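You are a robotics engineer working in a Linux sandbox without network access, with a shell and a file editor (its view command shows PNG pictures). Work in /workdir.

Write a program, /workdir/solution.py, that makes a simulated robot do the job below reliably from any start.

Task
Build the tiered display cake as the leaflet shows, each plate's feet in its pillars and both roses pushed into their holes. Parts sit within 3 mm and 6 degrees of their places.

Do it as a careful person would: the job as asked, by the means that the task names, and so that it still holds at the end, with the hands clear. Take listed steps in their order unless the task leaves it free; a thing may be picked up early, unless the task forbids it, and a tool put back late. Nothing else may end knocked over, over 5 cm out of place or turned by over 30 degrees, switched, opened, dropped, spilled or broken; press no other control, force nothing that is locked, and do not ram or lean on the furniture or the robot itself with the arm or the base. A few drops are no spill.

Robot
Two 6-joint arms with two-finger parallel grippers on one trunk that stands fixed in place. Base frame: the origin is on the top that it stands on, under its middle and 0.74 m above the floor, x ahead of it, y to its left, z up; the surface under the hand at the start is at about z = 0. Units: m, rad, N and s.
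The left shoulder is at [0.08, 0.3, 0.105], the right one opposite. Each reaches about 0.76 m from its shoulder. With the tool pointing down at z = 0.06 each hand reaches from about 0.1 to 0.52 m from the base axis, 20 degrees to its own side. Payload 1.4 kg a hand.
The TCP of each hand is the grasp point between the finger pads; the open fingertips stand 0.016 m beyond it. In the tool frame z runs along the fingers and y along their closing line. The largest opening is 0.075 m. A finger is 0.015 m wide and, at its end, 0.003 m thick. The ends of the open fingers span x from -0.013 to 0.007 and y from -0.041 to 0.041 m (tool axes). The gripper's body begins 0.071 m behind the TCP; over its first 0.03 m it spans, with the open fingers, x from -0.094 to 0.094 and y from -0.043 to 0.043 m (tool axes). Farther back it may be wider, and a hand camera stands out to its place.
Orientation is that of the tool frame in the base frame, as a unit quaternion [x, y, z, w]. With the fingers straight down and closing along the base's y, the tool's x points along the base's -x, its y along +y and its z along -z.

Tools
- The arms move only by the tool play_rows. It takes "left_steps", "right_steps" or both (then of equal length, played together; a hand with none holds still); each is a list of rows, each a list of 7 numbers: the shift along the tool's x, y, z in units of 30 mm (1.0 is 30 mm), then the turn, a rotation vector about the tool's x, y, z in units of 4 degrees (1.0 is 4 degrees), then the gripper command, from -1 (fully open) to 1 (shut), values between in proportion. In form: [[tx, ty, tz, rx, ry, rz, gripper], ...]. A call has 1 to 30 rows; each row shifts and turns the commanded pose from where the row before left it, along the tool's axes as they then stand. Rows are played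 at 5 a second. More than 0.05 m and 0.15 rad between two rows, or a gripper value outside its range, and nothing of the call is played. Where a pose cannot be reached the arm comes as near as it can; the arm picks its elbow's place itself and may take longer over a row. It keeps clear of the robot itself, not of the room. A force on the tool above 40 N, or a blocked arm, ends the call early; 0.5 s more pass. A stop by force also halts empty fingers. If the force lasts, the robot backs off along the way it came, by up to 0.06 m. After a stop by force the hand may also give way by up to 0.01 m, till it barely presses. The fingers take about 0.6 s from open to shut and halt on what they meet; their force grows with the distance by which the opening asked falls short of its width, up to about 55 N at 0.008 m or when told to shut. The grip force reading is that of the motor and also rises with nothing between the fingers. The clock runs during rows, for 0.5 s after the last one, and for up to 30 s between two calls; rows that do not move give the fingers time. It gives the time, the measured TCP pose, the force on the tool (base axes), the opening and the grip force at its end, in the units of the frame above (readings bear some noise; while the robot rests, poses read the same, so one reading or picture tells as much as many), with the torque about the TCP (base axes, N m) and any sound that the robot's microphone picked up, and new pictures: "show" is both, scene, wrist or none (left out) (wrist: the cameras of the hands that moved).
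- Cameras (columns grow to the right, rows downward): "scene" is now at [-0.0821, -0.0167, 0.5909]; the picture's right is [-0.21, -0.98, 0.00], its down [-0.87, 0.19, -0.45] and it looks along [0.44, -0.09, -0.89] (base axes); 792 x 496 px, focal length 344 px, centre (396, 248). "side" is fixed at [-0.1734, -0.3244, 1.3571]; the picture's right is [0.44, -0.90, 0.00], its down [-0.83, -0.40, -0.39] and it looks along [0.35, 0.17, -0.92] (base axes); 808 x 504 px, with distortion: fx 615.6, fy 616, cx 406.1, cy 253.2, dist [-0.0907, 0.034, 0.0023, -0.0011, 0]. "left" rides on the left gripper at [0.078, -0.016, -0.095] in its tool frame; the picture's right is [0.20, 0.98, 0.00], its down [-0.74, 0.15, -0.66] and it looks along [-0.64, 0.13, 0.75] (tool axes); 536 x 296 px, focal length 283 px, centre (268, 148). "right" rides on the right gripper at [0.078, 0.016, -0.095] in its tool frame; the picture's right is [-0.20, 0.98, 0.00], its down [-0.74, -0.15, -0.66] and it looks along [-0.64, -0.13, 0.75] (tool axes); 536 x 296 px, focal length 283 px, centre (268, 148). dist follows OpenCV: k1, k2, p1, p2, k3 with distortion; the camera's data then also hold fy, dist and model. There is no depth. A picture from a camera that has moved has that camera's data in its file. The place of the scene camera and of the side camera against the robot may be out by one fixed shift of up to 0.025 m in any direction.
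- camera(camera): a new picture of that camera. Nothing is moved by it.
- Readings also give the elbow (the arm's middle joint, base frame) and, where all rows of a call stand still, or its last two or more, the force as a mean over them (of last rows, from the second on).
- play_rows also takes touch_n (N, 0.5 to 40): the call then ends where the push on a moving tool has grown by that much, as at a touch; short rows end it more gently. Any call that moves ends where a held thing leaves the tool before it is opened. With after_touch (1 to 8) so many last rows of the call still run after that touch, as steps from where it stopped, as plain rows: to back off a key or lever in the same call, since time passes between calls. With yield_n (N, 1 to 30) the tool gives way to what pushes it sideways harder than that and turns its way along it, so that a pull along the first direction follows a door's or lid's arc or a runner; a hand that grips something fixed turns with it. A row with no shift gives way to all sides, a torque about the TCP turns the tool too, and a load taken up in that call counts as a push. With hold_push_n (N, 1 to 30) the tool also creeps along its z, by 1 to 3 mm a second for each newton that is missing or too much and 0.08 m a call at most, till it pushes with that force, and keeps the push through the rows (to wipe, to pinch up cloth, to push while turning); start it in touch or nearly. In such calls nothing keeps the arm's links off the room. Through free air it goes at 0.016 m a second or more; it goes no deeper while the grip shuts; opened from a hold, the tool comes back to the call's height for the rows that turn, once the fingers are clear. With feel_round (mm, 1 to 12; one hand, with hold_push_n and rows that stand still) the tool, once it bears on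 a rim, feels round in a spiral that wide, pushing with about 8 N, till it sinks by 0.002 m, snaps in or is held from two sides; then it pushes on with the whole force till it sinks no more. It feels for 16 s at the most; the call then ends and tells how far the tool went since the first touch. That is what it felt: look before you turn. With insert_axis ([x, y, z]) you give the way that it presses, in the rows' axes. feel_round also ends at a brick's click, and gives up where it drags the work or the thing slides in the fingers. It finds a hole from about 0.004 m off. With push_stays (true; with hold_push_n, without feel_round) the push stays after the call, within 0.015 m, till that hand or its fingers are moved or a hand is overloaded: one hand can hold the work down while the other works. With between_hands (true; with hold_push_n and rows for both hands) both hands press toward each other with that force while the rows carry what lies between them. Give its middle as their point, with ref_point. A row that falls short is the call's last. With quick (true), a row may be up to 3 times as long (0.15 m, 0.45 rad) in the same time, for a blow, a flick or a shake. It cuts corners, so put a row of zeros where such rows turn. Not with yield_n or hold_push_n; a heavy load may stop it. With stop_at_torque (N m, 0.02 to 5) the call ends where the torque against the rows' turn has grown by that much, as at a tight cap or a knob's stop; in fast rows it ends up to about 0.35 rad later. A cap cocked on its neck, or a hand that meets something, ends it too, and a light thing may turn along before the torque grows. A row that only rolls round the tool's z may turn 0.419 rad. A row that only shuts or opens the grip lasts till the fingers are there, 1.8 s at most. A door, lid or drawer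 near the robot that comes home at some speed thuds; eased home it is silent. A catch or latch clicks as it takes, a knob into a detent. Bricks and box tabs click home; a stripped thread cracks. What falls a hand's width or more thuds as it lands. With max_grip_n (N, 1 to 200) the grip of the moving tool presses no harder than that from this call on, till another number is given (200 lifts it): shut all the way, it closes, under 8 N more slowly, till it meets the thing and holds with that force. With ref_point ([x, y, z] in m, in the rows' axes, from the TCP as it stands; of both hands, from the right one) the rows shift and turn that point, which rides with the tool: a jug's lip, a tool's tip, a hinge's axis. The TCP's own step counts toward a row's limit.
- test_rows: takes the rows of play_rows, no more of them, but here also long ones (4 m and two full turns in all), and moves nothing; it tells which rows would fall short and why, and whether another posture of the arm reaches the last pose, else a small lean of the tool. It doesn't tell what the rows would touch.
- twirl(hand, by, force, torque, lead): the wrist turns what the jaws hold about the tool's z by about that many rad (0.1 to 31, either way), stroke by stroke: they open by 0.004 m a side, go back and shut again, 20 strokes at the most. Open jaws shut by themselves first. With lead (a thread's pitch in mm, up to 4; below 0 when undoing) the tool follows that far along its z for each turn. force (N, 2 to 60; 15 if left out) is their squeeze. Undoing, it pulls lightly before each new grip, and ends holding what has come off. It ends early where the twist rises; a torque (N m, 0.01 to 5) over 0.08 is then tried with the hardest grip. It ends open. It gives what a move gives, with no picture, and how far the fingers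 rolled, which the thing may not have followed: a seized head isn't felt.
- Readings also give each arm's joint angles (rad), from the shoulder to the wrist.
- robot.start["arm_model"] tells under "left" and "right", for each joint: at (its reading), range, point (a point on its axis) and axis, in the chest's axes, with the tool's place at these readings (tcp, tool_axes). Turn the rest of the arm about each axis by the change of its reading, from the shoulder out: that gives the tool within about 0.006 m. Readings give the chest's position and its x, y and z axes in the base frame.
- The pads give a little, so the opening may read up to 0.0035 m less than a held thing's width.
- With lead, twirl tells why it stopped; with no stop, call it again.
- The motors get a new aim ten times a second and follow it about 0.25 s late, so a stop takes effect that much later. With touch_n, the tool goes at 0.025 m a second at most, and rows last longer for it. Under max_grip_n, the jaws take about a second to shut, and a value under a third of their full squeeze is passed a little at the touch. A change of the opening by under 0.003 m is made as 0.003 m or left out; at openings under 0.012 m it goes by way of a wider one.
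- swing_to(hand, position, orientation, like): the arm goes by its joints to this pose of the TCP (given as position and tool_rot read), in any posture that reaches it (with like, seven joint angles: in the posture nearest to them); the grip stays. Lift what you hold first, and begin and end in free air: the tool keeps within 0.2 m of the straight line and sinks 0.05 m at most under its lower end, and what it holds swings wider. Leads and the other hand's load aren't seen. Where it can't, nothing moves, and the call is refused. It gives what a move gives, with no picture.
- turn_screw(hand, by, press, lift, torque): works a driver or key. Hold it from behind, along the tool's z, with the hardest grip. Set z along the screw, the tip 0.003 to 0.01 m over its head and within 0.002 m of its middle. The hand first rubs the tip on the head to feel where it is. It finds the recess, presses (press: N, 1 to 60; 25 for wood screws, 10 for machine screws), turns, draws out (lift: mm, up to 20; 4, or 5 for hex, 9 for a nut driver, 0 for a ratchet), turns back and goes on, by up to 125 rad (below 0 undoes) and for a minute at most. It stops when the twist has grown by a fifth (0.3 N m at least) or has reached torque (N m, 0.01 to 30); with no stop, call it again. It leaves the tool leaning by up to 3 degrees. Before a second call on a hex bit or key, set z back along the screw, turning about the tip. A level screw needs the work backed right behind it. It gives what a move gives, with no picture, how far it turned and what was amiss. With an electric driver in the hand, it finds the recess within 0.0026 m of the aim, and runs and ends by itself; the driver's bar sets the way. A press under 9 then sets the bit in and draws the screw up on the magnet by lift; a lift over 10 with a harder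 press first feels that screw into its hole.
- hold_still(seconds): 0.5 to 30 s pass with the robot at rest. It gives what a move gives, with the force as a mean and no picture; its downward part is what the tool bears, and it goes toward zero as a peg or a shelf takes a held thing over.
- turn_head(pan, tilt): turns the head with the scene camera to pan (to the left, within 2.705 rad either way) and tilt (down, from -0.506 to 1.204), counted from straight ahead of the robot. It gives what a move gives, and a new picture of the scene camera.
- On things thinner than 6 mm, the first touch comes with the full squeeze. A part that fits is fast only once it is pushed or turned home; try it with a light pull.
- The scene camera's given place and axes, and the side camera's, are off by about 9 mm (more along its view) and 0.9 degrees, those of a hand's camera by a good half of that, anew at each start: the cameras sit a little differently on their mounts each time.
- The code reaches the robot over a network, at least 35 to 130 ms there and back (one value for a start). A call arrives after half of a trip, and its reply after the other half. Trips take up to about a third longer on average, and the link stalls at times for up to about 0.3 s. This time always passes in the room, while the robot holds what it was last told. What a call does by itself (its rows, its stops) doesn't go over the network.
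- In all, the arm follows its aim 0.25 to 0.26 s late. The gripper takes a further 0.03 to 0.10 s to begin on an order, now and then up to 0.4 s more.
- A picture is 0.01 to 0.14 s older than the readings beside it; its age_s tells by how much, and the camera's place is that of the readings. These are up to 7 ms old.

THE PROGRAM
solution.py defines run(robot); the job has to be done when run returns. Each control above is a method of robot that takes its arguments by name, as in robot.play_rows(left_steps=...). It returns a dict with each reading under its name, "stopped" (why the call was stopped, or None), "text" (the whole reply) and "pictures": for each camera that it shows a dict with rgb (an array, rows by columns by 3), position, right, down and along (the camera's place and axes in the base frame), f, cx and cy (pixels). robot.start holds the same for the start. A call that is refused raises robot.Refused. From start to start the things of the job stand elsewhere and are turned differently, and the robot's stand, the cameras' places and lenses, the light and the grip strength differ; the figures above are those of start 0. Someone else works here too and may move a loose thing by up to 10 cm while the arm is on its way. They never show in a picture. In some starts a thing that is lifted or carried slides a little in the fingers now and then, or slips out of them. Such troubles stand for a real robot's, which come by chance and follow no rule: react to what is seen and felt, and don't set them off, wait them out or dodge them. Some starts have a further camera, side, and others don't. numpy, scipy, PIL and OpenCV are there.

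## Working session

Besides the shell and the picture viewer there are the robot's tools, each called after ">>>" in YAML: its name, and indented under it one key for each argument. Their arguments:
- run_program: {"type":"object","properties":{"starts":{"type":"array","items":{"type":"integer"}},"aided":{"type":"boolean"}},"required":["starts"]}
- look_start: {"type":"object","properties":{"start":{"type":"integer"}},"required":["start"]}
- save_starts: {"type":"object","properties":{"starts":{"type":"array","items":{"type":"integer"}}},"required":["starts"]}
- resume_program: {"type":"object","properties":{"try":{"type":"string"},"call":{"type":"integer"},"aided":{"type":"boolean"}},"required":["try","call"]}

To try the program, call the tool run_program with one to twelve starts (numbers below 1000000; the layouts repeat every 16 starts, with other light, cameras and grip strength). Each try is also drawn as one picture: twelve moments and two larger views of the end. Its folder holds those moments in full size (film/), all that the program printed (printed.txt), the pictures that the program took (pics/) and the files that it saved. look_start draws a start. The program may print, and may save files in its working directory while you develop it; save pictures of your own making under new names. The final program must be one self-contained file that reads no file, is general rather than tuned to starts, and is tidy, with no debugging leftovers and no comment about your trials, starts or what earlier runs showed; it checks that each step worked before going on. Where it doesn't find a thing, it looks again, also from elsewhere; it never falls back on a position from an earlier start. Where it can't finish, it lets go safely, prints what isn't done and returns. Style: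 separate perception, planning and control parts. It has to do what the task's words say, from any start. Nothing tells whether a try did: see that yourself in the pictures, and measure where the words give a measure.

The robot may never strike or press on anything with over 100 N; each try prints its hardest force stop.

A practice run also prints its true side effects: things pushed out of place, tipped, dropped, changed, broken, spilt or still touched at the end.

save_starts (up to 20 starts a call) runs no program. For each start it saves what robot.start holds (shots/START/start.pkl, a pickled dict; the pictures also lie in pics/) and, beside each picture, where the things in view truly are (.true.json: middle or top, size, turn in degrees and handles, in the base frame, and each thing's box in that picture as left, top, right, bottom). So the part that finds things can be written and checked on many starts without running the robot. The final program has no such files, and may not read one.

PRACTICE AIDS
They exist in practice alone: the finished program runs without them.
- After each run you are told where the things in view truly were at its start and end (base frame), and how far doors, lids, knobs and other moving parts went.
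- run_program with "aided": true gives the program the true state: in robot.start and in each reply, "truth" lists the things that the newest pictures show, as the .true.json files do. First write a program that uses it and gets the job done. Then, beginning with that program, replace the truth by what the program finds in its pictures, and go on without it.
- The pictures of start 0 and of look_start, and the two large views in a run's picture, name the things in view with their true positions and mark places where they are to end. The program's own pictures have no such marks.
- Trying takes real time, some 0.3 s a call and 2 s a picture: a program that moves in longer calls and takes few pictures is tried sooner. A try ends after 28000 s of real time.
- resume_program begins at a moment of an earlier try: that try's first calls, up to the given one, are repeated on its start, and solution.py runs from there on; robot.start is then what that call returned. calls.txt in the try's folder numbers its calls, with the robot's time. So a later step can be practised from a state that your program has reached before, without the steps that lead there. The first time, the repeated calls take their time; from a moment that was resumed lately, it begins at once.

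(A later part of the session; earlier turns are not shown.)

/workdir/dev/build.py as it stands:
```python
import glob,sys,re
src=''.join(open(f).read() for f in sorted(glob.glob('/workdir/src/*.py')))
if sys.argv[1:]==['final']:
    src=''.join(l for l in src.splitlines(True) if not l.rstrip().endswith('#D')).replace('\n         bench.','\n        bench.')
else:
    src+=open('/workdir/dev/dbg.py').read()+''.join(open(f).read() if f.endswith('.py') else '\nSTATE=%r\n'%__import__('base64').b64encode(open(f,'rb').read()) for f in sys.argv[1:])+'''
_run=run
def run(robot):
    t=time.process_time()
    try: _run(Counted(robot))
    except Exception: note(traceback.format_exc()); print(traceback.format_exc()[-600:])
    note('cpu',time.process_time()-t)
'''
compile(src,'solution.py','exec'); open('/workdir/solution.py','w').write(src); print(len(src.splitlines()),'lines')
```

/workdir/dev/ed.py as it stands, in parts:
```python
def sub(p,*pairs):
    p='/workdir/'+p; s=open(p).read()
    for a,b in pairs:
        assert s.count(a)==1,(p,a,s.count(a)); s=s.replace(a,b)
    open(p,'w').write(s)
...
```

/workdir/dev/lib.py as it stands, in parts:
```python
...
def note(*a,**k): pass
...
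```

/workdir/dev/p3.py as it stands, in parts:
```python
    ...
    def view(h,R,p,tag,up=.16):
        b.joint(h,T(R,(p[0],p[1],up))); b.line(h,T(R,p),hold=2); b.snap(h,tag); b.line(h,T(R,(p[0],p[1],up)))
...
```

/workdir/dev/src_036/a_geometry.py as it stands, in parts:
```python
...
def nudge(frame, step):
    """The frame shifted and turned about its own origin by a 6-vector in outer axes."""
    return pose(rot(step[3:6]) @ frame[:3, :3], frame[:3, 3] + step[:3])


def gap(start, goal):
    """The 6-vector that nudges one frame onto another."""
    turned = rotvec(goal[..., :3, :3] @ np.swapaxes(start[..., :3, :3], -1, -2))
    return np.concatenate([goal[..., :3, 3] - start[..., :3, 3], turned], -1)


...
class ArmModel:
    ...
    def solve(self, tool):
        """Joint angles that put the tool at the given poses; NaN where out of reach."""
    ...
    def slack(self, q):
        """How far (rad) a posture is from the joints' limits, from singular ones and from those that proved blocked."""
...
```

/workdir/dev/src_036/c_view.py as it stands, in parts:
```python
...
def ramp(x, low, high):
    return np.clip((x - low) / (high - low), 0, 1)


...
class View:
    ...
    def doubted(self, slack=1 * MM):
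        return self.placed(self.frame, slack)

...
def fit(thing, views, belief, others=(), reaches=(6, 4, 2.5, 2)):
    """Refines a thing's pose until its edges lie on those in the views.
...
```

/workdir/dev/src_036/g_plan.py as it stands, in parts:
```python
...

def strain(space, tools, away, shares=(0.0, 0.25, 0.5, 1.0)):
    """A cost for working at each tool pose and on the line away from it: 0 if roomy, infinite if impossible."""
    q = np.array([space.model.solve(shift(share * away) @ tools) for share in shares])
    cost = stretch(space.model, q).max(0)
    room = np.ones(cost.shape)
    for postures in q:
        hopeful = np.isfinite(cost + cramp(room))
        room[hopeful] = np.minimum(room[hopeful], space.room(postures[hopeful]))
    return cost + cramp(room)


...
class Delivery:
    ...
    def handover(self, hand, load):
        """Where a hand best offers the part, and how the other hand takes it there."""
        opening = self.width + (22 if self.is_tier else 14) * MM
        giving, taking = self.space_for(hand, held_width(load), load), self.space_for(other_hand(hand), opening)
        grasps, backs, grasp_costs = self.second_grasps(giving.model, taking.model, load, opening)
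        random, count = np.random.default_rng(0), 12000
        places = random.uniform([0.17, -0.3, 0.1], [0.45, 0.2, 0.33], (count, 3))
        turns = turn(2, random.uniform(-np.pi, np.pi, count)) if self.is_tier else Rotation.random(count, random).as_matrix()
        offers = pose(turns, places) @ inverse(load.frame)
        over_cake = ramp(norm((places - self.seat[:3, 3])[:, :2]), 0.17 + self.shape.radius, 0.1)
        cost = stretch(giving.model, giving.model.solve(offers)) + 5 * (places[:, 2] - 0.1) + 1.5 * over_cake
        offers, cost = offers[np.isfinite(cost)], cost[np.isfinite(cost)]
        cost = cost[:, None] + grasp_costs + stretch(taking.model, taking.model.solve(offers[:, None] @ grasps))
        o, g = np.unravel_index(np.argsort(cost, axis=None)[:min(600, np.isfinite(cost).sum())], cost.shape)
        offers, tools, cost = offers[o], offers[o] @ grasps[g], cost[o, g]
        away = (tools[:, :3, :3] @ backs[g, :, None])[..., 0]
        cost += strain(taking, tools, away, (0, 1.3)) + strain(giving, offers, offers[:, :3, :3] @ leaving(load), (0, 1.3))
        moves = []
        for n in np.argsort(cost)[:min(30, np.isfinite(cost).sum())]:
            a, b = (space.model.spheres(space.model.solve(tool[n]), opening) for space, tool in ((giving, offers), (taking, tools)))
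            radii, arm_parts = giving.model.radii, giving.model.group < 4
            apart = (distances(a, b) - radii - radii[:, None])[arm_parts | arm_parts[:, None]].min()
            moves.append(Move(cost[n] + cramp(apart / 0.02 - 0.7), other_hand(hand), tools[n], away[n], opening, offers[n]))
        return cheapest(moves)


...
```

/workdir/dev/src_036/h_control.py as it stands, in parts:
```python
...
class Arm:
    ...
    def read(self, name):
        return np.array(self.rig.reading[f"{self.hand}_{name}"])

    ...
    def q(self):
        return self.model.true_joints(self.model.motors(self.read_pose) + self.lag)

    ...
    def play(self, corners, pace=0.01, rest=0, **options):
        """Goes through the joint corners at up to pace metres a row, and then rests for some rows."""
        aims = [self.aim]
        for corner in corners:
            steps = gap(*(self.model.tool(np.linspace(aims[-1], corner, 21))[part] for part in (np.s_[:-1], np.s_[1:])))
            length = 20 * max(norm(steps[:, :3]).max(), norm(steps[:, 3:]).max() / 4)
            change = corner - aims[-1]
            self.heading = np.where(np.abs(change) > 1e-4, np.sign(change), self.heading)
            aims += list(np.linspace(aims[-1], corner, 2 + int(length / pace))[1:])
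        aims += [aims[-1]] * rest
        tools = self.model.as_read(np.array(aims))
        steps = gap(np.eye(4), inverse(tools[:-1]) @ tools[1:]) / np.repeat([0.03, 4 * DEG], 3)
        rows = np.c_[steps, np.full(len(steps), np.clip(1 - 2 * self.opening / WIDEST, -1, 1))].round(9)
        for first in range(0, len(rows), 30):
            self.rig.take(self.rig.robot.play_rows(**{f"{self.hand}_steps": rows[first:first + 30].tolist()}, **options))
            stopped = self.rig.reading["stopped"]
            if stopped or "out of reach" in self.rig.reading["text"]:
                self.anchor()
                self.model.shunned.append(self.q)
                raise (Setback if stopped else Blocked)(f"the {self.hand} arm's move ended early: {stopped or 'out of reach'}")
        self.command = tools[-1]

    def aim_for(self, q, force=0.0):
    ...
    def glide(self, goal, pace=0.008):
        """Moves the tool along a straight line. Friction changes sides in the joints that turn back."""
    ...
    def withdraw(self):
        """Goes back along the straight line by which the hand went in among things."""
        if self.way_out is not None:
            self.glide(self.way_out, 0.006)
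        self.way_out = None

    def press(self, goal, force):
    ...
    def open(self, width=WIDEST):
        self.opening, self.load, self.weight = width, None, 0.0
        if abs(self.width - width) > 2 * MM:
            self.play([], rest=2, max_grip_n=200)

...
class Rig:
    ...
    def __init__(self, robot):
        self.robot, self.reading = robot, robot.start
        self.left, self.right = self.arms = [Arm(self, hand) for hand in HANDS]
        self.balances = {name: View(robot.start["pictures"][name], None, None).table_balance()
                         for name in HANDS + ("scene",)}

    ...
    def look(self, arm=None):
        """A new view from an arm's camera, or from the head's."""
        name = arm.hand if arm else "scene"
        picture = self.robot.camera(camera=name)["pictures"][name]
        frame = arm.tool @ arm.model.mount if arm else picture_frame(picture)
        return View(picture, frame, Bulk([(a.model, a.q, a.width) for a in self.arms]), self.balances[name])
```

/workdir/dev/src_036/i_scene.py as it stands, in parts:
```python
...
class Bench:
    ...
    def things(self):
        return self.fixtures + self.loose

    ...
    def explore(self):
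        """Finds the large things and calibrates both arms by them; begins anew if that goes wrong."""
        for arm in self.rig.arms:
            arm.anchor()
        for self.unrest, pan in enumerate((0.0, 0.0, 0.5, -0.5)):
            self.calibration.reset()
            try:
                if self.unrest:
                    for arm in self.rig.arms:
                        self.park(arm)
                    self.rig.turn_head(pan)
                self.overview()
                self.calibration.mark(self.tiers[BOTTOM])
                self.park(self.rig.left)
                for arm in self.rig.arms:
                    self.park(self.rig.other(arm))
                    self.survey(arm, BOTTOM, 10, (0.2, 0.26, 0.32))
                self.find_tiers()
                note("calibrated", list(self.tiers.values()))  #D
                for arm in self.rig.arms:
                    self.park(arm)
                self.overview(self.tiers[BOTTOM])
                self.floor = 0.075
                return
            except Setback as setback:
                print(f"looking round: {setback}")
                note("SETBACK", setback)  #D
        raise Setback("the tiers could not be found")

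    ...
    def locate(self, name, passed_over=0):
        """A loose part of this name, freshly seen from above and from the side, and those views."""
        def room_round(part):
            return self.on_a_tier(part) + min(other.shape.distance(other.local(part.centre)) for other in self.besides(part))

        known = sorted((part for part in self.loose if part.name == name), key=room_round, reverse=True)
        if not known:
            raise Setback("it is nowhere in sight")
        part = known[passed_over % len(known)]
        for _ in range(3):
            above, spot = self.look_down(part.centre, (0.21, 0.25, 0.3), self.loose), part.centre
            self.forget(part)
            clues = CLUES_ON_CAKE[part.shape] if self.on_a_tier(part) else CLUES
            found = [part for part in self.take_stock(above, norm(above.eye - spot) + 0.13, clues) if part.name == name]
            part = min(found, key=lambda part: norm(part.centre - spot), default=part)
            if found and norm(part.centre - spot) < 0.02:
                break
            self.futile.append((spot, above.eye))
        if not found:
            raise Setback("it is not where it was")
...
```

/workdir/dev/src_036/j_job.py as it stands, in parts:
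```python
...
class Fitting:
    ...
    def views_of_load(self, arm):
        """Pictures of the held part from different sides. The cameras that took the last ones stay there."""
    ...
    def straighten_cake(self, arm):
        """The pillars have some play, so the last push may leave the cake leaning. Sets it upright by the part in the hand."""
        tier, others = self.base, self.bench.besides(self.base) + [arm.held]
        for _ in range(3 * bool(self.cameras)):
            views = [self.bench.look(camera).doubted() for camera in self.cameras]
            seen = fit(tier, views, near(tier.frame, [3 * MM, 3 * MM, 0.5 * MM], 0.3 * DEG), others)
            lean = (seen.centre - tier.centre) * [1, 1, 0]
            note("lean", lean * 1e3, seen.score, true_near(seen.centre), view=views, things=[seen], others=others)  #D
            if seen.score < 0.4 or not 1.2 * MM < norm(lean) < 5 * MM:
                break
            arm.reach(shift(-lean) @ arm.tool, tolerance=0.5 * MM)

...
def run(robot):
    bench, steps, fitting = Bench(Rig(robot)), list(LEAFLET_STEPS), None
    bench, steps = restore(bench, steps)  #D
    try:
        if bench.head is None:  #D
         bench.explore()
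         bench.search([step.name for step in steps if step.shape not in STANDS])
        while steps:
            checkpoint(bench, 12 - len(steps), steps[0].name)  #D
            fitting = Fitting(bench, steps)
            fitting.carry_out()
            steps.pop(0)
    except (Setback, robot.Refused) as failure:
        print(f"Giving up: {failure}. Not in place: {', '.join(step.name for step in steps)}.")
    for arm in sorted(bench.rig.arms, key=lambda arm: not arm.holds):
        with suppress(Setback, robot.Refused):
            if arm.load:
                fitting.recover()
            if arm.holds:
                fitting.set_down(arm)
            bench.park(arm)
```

```bash
cd /workdir && cat src/d_find* src/e_calib*
```

```text
# The stretch of table (x, y) on which things are looked for.
AREA = np.array([[-0.06, -0.68], [0.62, 0.6]])
QUARTER = np.arange(-45, 45, 15) * DEG
DOWN = unit([[0.01, 0, -1]])


def best(things):
    return max(things, key=lambda thing: thing.score, default=None)


def area_spots(spacing):
    return np.c_[tuple(grid(*(np.arange(low, high, spacing) for low, high in AREA.T), [0.0]))]


def find_fixture(shape, view, yaws, height=0.0, lean=0.0, others=(), unsure=0.001):
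    """Searches the whole table for a large thing that stands at a known height."""
    base = pose(turn(1, lean), UP * height)
    mark = apply(base, (shape.middle if lean else UP * shape.top)[None])
    spots = area_spots(0.05)
    spots = spots[view.shows(spots + mark, others) & (view.like(shape.material, view.project(spots + mark)) > 0.5)]
    guesses = [slide(Thing(shape, pose(turn(2, yaw), spot) @ base), view, 0.035, others)
               for spot in spots for yaw in yaws]
    guesses.sort(key=lambda thing: -thing.score)
    return best(fit(guess, [view], near(guess.frame, [0.02, 0.02, unsure], [unsure, unsure, 0.2]), others, (10, 7, 4, 2.5, 2))
                for guess in guesses[:4])


def stack_motion(stack, centre, view):
    """The motion on the table that takes a stack of things to a new centre and turns it as the view shows it."""
    def support(motion):
        moved = [thing.moved(motion) for thing in stack]
        return sum(fit(thing, [view], near(thing.frame, 1 * MM, 0.3 * DEG), [other for other in moved if other is not thing], (3, 2)).support
                   for thing in moved)

    return max(pose(turn(2, np.arange(-45, 45, 1.5) * DEG), centre * [1, 1, 0]) @ shift(stack[0].centre * [-1, -1, 0]), key=support)


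def resting_poses(shape, spot, tilts=None):
    """The ways in which a small part can rest with its middle over a spot."""
    for tilt in np.array(tilts or ((0, 54, 84, 180) if shape is ROSE else (0, 90, 180))) * DEG:
        radius, height = (shape.profile - shape.middle[1:]).T
        lift = (radius * np.sin(tilt) - height * np.cos(tilt)).max()
        for azimuth in np.arange(0, 360, 30 if shape is ROSE else 15) * DEG if 0 < tilt < 3 else [0.0]:
            yield axis_frame(ring(np.sin(tilt), np.cos(tilt), azimuth), spot + UP * lift) @ shift(-shape.middle)


def resting_belief(thing, height=3 * MM):
    """A belief that a part keeps its tilt and height, which gives way to plain evidence."""
    def belief(frame):
        moved = Thing(thing.shape, frame).centre - thing.centre
        turned = gap(thing.frame, frame)[3:]
        firm = np.r_[moved[2] / height, turned[:2] / (1.5 * DEG)]
        return np.r_[moved[:2] / 0.01, turned[2] / 0.3, 2 * np.arcsinh(firm / 2)]
    return belief


def part_name(thing, view):
    if thing.shape is not ROSE:
        return "tall pillar" if thing.shape is TALL else "short pillar"
    column, row = np.rint(view.project(thing.at(UP * 0.012))).astype(int)
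    half = int(0.016 / view.pixel_size(thing.centre))
    patch = np.s_[max(row - half, 0):row + half, max(column - half, 0):column + half]
    weights = view.likeness[PETAL][patch] * view.colour[patch][..., 0] + 1e-6
    return "red rose" if np.average(view.hue[0][patch], weights=weights) > 1.15 else "pink rose"


def backdrop(eye, rays, things):
    """How far each ray goes before it meets one of the things or the table, and what it meets."""
    distances, materials = eye[2] / np.maximum(-rays[:, 2], 1e-3), np.full(len(rays), OPEN)
    for thing in things:
        ahead = np.flatnonzero(norm(np.cross(thing.centre - eye, rays)) < thing.shape.reach)
        distance, material = thing.cast(eye, rays[ahead])
        nearer = distance < distances[ahead]
        distances[ahead[nearer]], materials[ahead[nearer]] = distance[nearer], material[nearer] if thing.shape in FACES else VAGUE
    return distances, materials


def levels_under(view, pixel, fixtures):
    """The heights of the faces on which a part that is seen at a pixel may lie."""
    levels = []
    for level in [0.0] + [thing.frame[2, 3] + face for thing in fixtures for face in FACES.get(thing.shape, ())]:
        spot = view.on_level(pixel, level + 0.012)
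        drop = backdrop(spot, DOWN, fixtures)[0][0]
        if abs(drop - 0.012) < 3 * MM and all(thing.shape.distance(thing.local(spot)) > -8 * MM for thing in fixtures):
            levels.append(level)
    return levels or [0.0]


# What gives a part away: a material, the shapes that have it, the backdrops that hide it, and its least half width.
CLUES = [(PETAL, [ROSE], [RIBBON, VAGUE], 4 * MM), (WHITE, [TALL, SHORT], PALE + [VAGUE, DARK], 4 * MM)]
# On a cake, only its gold band shows a pillar.
CLUES_ON_CAKE = {ROSE: CLUES, **{shape: CLUES + [(GOLD, [shape], [OPEN, WOOD, GOLD, RIM, DARK, VAGUE], 1 * MM)]
                                 for shape in (TALL, SHORT)}}


def find_parts(view, fixtures, farthest=1.0, clues=CLUES):
    """The pillars and roses that a view shows."""
    step = 2
    pixels = np.stack(np.meshgrid(*(np.arange(0, n, step) for n in view.size)), -1)
    rays = view.rays(pixels)
    distance, behind = (x.reshape(pixels.shape[:2]) for x in backdrop(view.eye, rays.reshape(-1, 3), fixtures))
    ground = view.eye + distance[..., None] * rays
    inside = (((ground[..., :2] > AREA[0]) & (ground[..., :2] < AREA[1])).all(-1) & (norm(ground) > 0.07)
              & (distance < farthest))
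    inside[inside] = view.shows(ground[inside])
    found, light = [], ndimage.gaussian_filter(view.colour[::step, ::step, 0], 2) ** 2
    for material, shapes, alike, thinnest in clues:
        mask = ndimage.binary_fill_holes((view.likeness[material, ::step, ::step] > 0.6) & ndimage.binary_erosion(
            inside & ~np.isin(behind, alike), iterations=2))
        for _ in range(24 if material == WHITE else 4):
            for part in found:
                covered = np.zeros_like(mask)
                covered[mask] = part.cast(view.eye, rays[mask])[1] != OPEN
                mask &= ~ndimage.binary_dilation(covered, iterations=2)
            thickness = ndimage.distance_transform_edt(mask) * step * distance / view.focal
            seed = np.unravel_index(np.argmax(ndimage.gaussian_filter(thickness, 1) * (thickness >= thinnest) * light), mask.shape)
            if thickness[seed] < thinnest:
                break
            apart = norm(rays - rays[seed]) * distance[seed]
            pixel = pixels[mask & (apart < (0.012 if material == GOLD else 0.03))].mean(0)
            part = explain_patch([view], pixel, shapes, fixtures + found, levels_under(view, pixel, fixtures), material == GOLD)
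            mask &= apart > 0.01
            if part.score > 0.42 and all(norm(part.centre - other.centre) > 0.014 for other in found + fixtures):
                found.append(part)
    return found


def explain_patch(views, pixel, shapes, others, levels, is_band=False):
    """The part and pose that best account for a patch of the first view, and suit the other views."""
    fits = []
    for level in levels:
        guesses = []
        for shape in shapes:
            for frame in resting_poses(shape, UP * level):
                guess = Thing(shape, frame)
                mark = guess.at(UP * (shape.top - 6 * MM)) if is_band else guess.centre
                guess = guess.moved(shift(views[0].on_level(pixel, mark[2]) - mark))
                guess = slide(guess, views[0], 0.01 if is_band else 0.018, others)
                guess.score += sum(slide(guess, view, 2.5 * MM, others).score for view in views[1:])
                guesses.append(guess)
        guesses.sort(key=lambda thing: -thing.score)
        fits += [fit(guess, views, resting_belief(guess), others, (4, 2.5, 1.5)) for guess in guesses[:12 if is_band else 5]]
    return best(replace(part, score=part.score * min(1.0, 0.3 + Outline(part, views[0], others).share),
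                        name=part_name(part, views[0])) for part in fits)


def end_to_end(load):
    return load.shape in (TALL, SHORT) and abs(load.axis[1]) > 0.7


def between_pads(load):
    """A small part as closing fingers leave it: centred between them and squared up by them."""
    axis = unit(load.axis * ([0, 1, 0] if end_to_end(load) else [1, 0, 1]))
    turned = rot(np.cross(load.axis, axis)) @ load.frame[:3, :3]
    return replace(load, frame=pose(turned, load.centre * [1, 0, 1]) @ shift(-load.shape.middle))


def likely_slips(part, tool, views, others, swivels):
    """For each swivel of a part between the pads, the slide along them at which the views' colours suit it best."""
    slides = MM * np.c_[tuple(grid(range(-12, 13, 2), [-1.5, 0, 1.5], range(-16, 25, 2)))] @ tool[:3, :3].T
    for swivel in swivels:
        turned, marks = part.moved(tool @ pose(turn(1, swivel)) @ inverse(tool)), -200 * norm(slides)
        for view in views:
            outline = Outline(turned, view, others, spacing=5)
            step = max(1.6, 1.2 * MM / view.pixel_size(part.centre))
            marks += (outline.agreement(view.project(outline.points[:, None] + slides), step) - 0.2).sum(0)
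        yield replace(turned.moved(shift(slides[marks.argmax()])), score=marks.max())


def find_held(part, tool, views, others):
    """The pose of a part in a hand, where it may have slid or swivelled."""
    is_tier = part.shape in STANDS
    spread = (2 * MM, 2 * DEG) if is_tier else (MM * np.array([2, 1.5, 2]), DEG * np.array([2, 4, 2]), tool[:3, :3])

    def refined(guess):
        return fit(guess, views, near(guess.frame, *spread), others, (8, 5, 3, 2))

    guesses = sorted(likely_slips(part, tool, views, others, np.linspace(-1, 1, 11) * (15 if is_tier else 35) * DEG),
                     key=lambda guess: -guess.score)
    unmoved, slipped = refined(part), max(map(refined, guesses[:4]), key=lambda thing: thing.support)
    plainer = slipped.support > 1.1 * unmoved.support + 5 and slipped.score > unmoved.score
    return slipped if plainer and (slipped.scores > 0.3).sum() >= (1 if is_tier else 2) else unmoved


def find_fingertips(views, model, width):
    """The pixels of both fingertips: the ends of what is dark in all of a hand's pictures."""
    zoom, camera = 4, views[0].placed(model.mount)
    light = np.mean([view.colour[..., 1] for view in views], 0)
    around = cv2.blur(cv2.morphologyEx(light, cv2.MORPH_CLOSE, np.ones((45, 45), np.uint8)), (9, 9))
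    dark = cv2.resize(light / around, None, fx=zoom, fy=zoom) < 0.56
    pixels = (np.stack(np.meshgrid(*map(np.arange, dark.shape[::-1])), -1) + 0.5) / zoom - 0.5
    expected = camera.project(model.fingertips(width))
    across = unit(expected[0] - expected[1])
    upward, tips = np.array([across[1], -across[0]]), []
    for guess in expected:
        labels, count = ndimage.label(dark & (norm(pixels - guess) < 50))
        if not count:
            return None
        finger = pixels[labels == 1 + np.argmax(np.bincount(labels.ravel())[1:])]
        height = finger @ upward
        tips.append(finger[height > height.max() - 2].mean(0) + upward)
    return np.array(tips)


class Calibration:
    """Finds the errors of each arm's readings and camera mount from its pictures of the tiers, which stand level."""

    SPREAD = np.r_[[20 * MM] * 3, DEG * np.array([0.4, 1.5, 0.4, 0.3, 0.6, 0.3, 3, 2, 2]), [5 * MM] * 3, [0.5 * DEG] * 3, [0.4] * 3]

    def __init__(self, models, homes):
        """homes: for each arm, a read pose at which the read position is nearly true."""
        self.models, self.homes, self.mounts = models, homes, [model.mount for model in models]
        self.reset()

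    def reset(self):
        self.first_guesses, self.marks, self.tips = {}, {}, {}
        self.sightings = {model: [] for model in self.models}
        self.values = np.zeros(len(self.models) * len(self.SPREAD))
        self.errors(self.values)

    def mark(self, tier):
        self.first_guesses[tier.shape] = self.marks[tier.shape] = tier
        self.values = np.r_[self.values, 0, 0, 0]

    def add(self, model, read_pose, lag, view, tier):
        to_camera = np.kron(np.eye(2), view.frame[:3, :3].T)
        covariance = to_camera @ tier.covariance @ to_camera.T + np.diag(np.repeat([0.4 * MM, 0.1 * DEG], 3) ** 2)
        self.sightings[model].append(
            (read_pose, lag, tier.shape, inverse(view.frame) @ tier.frame, np.linalg.inv(np.linalg.cholesky(covariance))))

    def errors(self, values):
        """Applies the values to the models, and tells how badly they then explain what was seen."""
        of_arms, of_marks = np.split(values, [len(self.models) * len(self.SPREAD)])
        for tier, (x, y, yaw) in zip(self.first_guesses.values(), 0.03 * of_marks.reshape(-1, 3)):
            self.marks[tier.shape] = replace(tier, frame=nudge(tier.frame, np.r_[x, y, 0, 0, 0, yaw]))
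        errors = []
        for model, home, mount, x in zip(self.models, self.homes, self.mounts, of_arms.reshape(len(self.models), -1) * self.SPREAD):
            model.skew, model.mount = nudge(home, x[:6]) @ inverse(home), nudge(mount, x[12:18])
            model.offsets, model.softness = x[6:12], 1 + x[18:]
            errors.append(gap(home, model.tool(model.true_joints(model.motors(home))))[:3] / (2 * MM))
            if self.sightings[model]:
                read_poses, lags, shapes, seen, scale = map(np.array, zip(*self.sightings[model]))
                cameras = model.tool(model.true_joints(np.nan_to_num(model.motors(read_poses)) + lags)) @ model.mount
                expected = inverse(cameras) @ np.array([self.marks[shape].frame for shape in shapes])
                errors += list(np.einsum("nij,nj->ni", scale, gap(seen, expected)))
            if model in self.tips:
                view, width, pixels = self.tips[model]
                errors += list((view.placed(model.mount).project(model.fingertips(width)) - pixels) / 0.7)
        return np.r_[values, 3 * np.arcsinh(np.concatenate(errors) / 3)]

    def solve(self):
        self.values = least_squares(self.errors, self.values, ftol=1e-3).x
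        return float(np.sqrt(np.mean(self.errors(self.values)[len(self.values):] ** 2)))
```

```bash
cd /workdir && cat > /tmp/e.py <<'EOF'
exec(open('/workdir/dev/ed.py').read())
sub('/workdir/src/h_control.py',
('''        if self.way_out is not None:
            self.glide(self.way_out, 0.006)
''','''        if self.way_out is not None:
            ends = [nudge(self.tool, share * gap(self.tool, self.way_out)) for share in (1.0, 0.8, 0.6)]
            self.glide(next((end for end in ends if self.model.slack(self.model.solve(end)) > -0.02), ends[-1]), 0.006)
'''),
('''"""Goes back along the straight line by which the hand went in among things."""''','''"""Goes back along the straight line by which the hand went in among things, as far as it reaches."""'''),
('''                raise (Setback if stopped else Blocked)(f"the {self.hand} arm's move ended early: {stopped or 'out of reach'}")
        self.command = tools[-1]
''','''                raise (Setback if stopped else Blocked)(f"the {self.hand} arm's move ended early: {stopped or 'out of reach'}")
            self.command = tools[:first + 31][-1]
'''),
('''        self.robot, self.reading = robot, robot.start
''','''        self.robot, self.reading = robot, robot.start
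        self.mishaps = Setback, robot.Refused, ValueError
'''))
sub('/workdir/src/j_job.py',
('''        for _ in range(3 * bool(self.cameras)):
            views = [self.bench.look(camera).doubted() for camera in self.cameras]
            seen = fit(tier, views, near''','''        for _ in range(3):
            views = [self.bench.look(camera) for camera in self.cameras] or self.views_of_load(arm)
            seen = fit(tier, [view.doubted() for view in views], near'''),
('''            except Setback as setback:
                print(f"{self.name}: {setback}")
                note("SETBACK", setback)  #D''','''            except self.rig.mishaps as setback:
                print(f"{self.name}: {setback}")
                note("SETBACK", setback, '' if isinstance(setback, Setback) else traceback.format_exc())  #D'''),
('''    except (Setback, robot.Refused) as failure:''','''    except bench.rig.mishaps as failure:'''),
('''        with suppress(Setback, robot.Refused):''','''        with suppress(*bench.rig.mishaps):'''))
sub('/workdir/src/i_scene.py',
('''            except Setback as setback:
                print(f"looking round: {setback}")
                note("SETBACK", setback)  #D''','''            except self.rig.mishaps as setback:
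                print(f"looking round: {setback}")
                note("SETBACK", setback, '' if isinstance(setback, Setback) else traceback.format_exc())  #D'''))
sub('/workdir/src/g_plan.py',
('''def strain(space''','''def touchiness(model, q):
    """A cost for postures in which a slight turn of the tool takes the wrist to its limits."""
    return 3 * ramp(model.slack(q) * np.cos(np.nan_to_num(q[..., 4])), 0.12, 0.03)


def strain(space'''),
('''        away = (tools[:, :3, :3] @ backs[g, :, None])[..., 0]
''','''        away = (tools[:, :3, :3] @ backs[g, :, None])[..., 0]
        cost += touchiness(taking.model, taking.model.solve(tools)) * self.is_tier
'''))
EOF
python3 dev/build.py >/dev/null; ls shots | head -30; (time python3 dev/plantest.py middle 0 3 5 7 10) > /tmp/before.txt 2>&1; python3 /tmp/e.py && python3 dev/build.py && (time python3 dev/plantest.py middle 0 3 5 7 10) > /tmp/after.txt 2>&1; cat /tmp/before.txt /tmp/after.txt
```

```text
0
1
10
11
12
13
14
15
2
3
4
5
6
7
8
9
layout 0 -0.15
  middle cake  [ 0.29 -0.4 ] pick right 7.1 lean 87 az 10 b 90 | over 4.2 at [0.33 0.12 0.14] yy -1.0 zz -1.0 b 75 | seat left 0.0 lean 90 7.6s
layout 3 -0.2
  middle cake  [ 0.29 -0.45] pick right 6.9 lean 87 az 4 b 90 | over 4.1 at [0.38 0.18 0.1 ] yy -1.0 zz -0.5 b 90 | seat left 0.0 lean 90 6.6s
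layout 5 -0.25
  middle cake  [ 0.29 -0.5 ] pick right 6.4 lean 87 az -2 b 90 | over 4.1 at [0.37 0.14 0.12] yy -1.0 zz -0.4 b 75 | seat left 0.0 lean 90 6.1s
layout 7 -0.05
  middle cake  [ 0.29 -0.3 ] pick right 7.5 lean 87 az 32 b 90 | over 4.1 at [ 0.42 -0.28  0.12] yy -1.0 zz -0.5 b 75 | seat left 0.0 lean 90 8.6s
layout 10 -0.05
  middle cake  [ 0.29 -0.3 ] pick right 7.7 lean 87 az 32 b 90 | over 4.3 at [ 0.44 -0.28  0.12] yy -1.0 zz -0.3 b 90 | seat left 0.0 lean 90 7.0s

real	0m37.030s
user	0m29.962s
sys	0m6.954sTraceback (most recent call last):
  File "/tmp/e.py", line 2, in <module>
    sub('/workdir/src/h_control.py',
    ~~~^^^^^^^^^^^^^^^^^^^^^^^^^^^^^
    ('''        if self.way_out is not None:
    ^^^^^^^^^^^^^^^^^^^^^^^^^^^^^^^^^^^^^^^^
    ...<13 lines>...
            self.mishaps = Setback, robot.Refused, ValueError
            ^^^^^^^^^^^^^^^^^^^^^^^^^^^^^^^^^^^^^^^^^^^^^^^^^
    '''))
    ^^^^^
  File "<string>", line 2, in sub
FileNotFoundError: [Errno 2] No such file or directory: '/workdir//workdir/src/h_control.py'
cat: /tmp/after.txt: No such file or directory
```

```bash
cd /workdir && sed -i "s#'/workdir/src/#'src/#" /tmp/e.py && python3 /tmp/e.py && python3 dev/build.py && (time python3 dev/plantest.py middle 0 3 5 7 10) > /tmp/after.txt 2>&1; cat /tmp/after.txt; diff -r dev/src_036 src
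```

```text
2365 lines
layout 0 -0.15
  middle cake  [ 0.29 -0.4 ] pick right 7.2 lean 87 az 10 b 90 | over 4.2 at [0.34 0.17 0.14] yy -1.0 zz -0.5 b 90 | seat left 0.0 lean 90 9.2s
layout 3 -0.2
  middle cake  [ 0.29 -0.45] pick right 7.0 lean 87 az 4 b 90 | over 4.2 at [0.31 0.1  0.14] yy -1.0 zz -0.8 b 90 | seat left 0.0 lean 90 6.3s
layout 5 -0.25
  middle cake  [ 0.29 -0.5 ] pick right 6.5 lean 87 az -2 b 90 | over 4.2 at [0.35 0.08 0.14] yy -1.0 zz -0.8 b 90 | seat left 0.0 lean 90 5.1s
layout 7 -0.05
  middle cake  [ 0.29 -0.3 ] pick right 7.5 lean 87 az 32 b 90 | over 4.1 at [ 0.42 -0.28  0.12] yy -1.0 zz -0.5 b 75 | seat left 0.0 lean 90 6.6s
layout 10 -0.05
  middle cake  [ 0.29 -0.3 ] pick right 7.7 lean 87 az 32 b 90 | over 4.3 at [ 0.44 -0.28  0.12] yy -1.0 zz -0.3 b 90 | seat left 0.0 lean 90 6.5s

real	0m34.502s
user	0m27.787s
sys	0m6.899s
diff -r dev/src_036/g_plan.py src/g_plan.py
80a81,85
> def touchiness(model, q):
>     """A cost for postures in which a slight turn of the tool takes the wrist to its limits."""
>     return 3 * ramp(model.slack(q) * np.cos(np.nan_to_num(q[..., 4])), 0.12, 0.03)
> 
> 
219a225
>         cost += touchiness(taking.model, taking.model.solve(tools)) * self.is_tier
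diff -r dev/src_036/h_control.py src/h_control.py
97c97
<         self.command = tools[-1]
---
>             self.command = tools[:first + 31][-1]
163c163
<         """Goes back along the straight line by which the hand went in among things."""
---
>         """Goes back along the straight line by which the hand went in among things, as far as it reaches."""
165c165,166
<             self.glide(self.way_out, 0.006)
---
>             ends = [nudge(self.tool, share * gap(self.tool, self.way_out)) for share in (1.0, 0.8, 0.6)]
>             self.glide(next((end for end in ends if self.model.slack(self.model.solve(end)) > -0.02), ends[-1]), 0.006)
197a199
>         self.mishaps = Setback, robot.Refused, ValueError
diff -r dev/src_036/i_scene.py src/i_scene.py
135c135
<             except Setback as setback:
---
>             except self.rig.mishaps as setback:
137c137
<                 note("SETBACK", setback)  #D
---
>                 note("SETBACK", setback, '' if isinstance(setback, Setback) else traceback.format_exc())  #D
diff -r dev/src_036/j_job.py src/j_job.py
74c74
<             except Setback as setback:
---
>             except self.rig.mishaps as setback:
76c76
<                 note("SETBACK", setback)  #D
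---
>                 note("SETBACK", setback, '' if isinstance(setback, Setback) else traceback.format_exc())  #D
337,339c337,339
<         for _ in range(3 * bool(self.cameras)):
<             views = [self.bench.look(camera).doubted() for camera in self.cameras]
<             seen = fit(tier, views, near(tier.frame, [3 * MM, 3 * MM, 0.5 * MM], 0.3 * DEG), others)
---
>         for _ in range(3):
>             views = [self.bench.look(camera) for camera in self.cameras] or self.views_of_load(arm)
>             seen = fit(tier, [view.doubted() for view in views], near(tier.frame, [3 * MM, 3 * MM, 0.5 * MM], 0.3 * DEG), others)
379c379
<     except (Setback, robot.Refused) as failure:
---
>     except bench.rig.mishaps as failure:
382c382
<         with suppress(Setback, robot.Refused):
---
>         with suppress(*bench.rig.mishaps):
```

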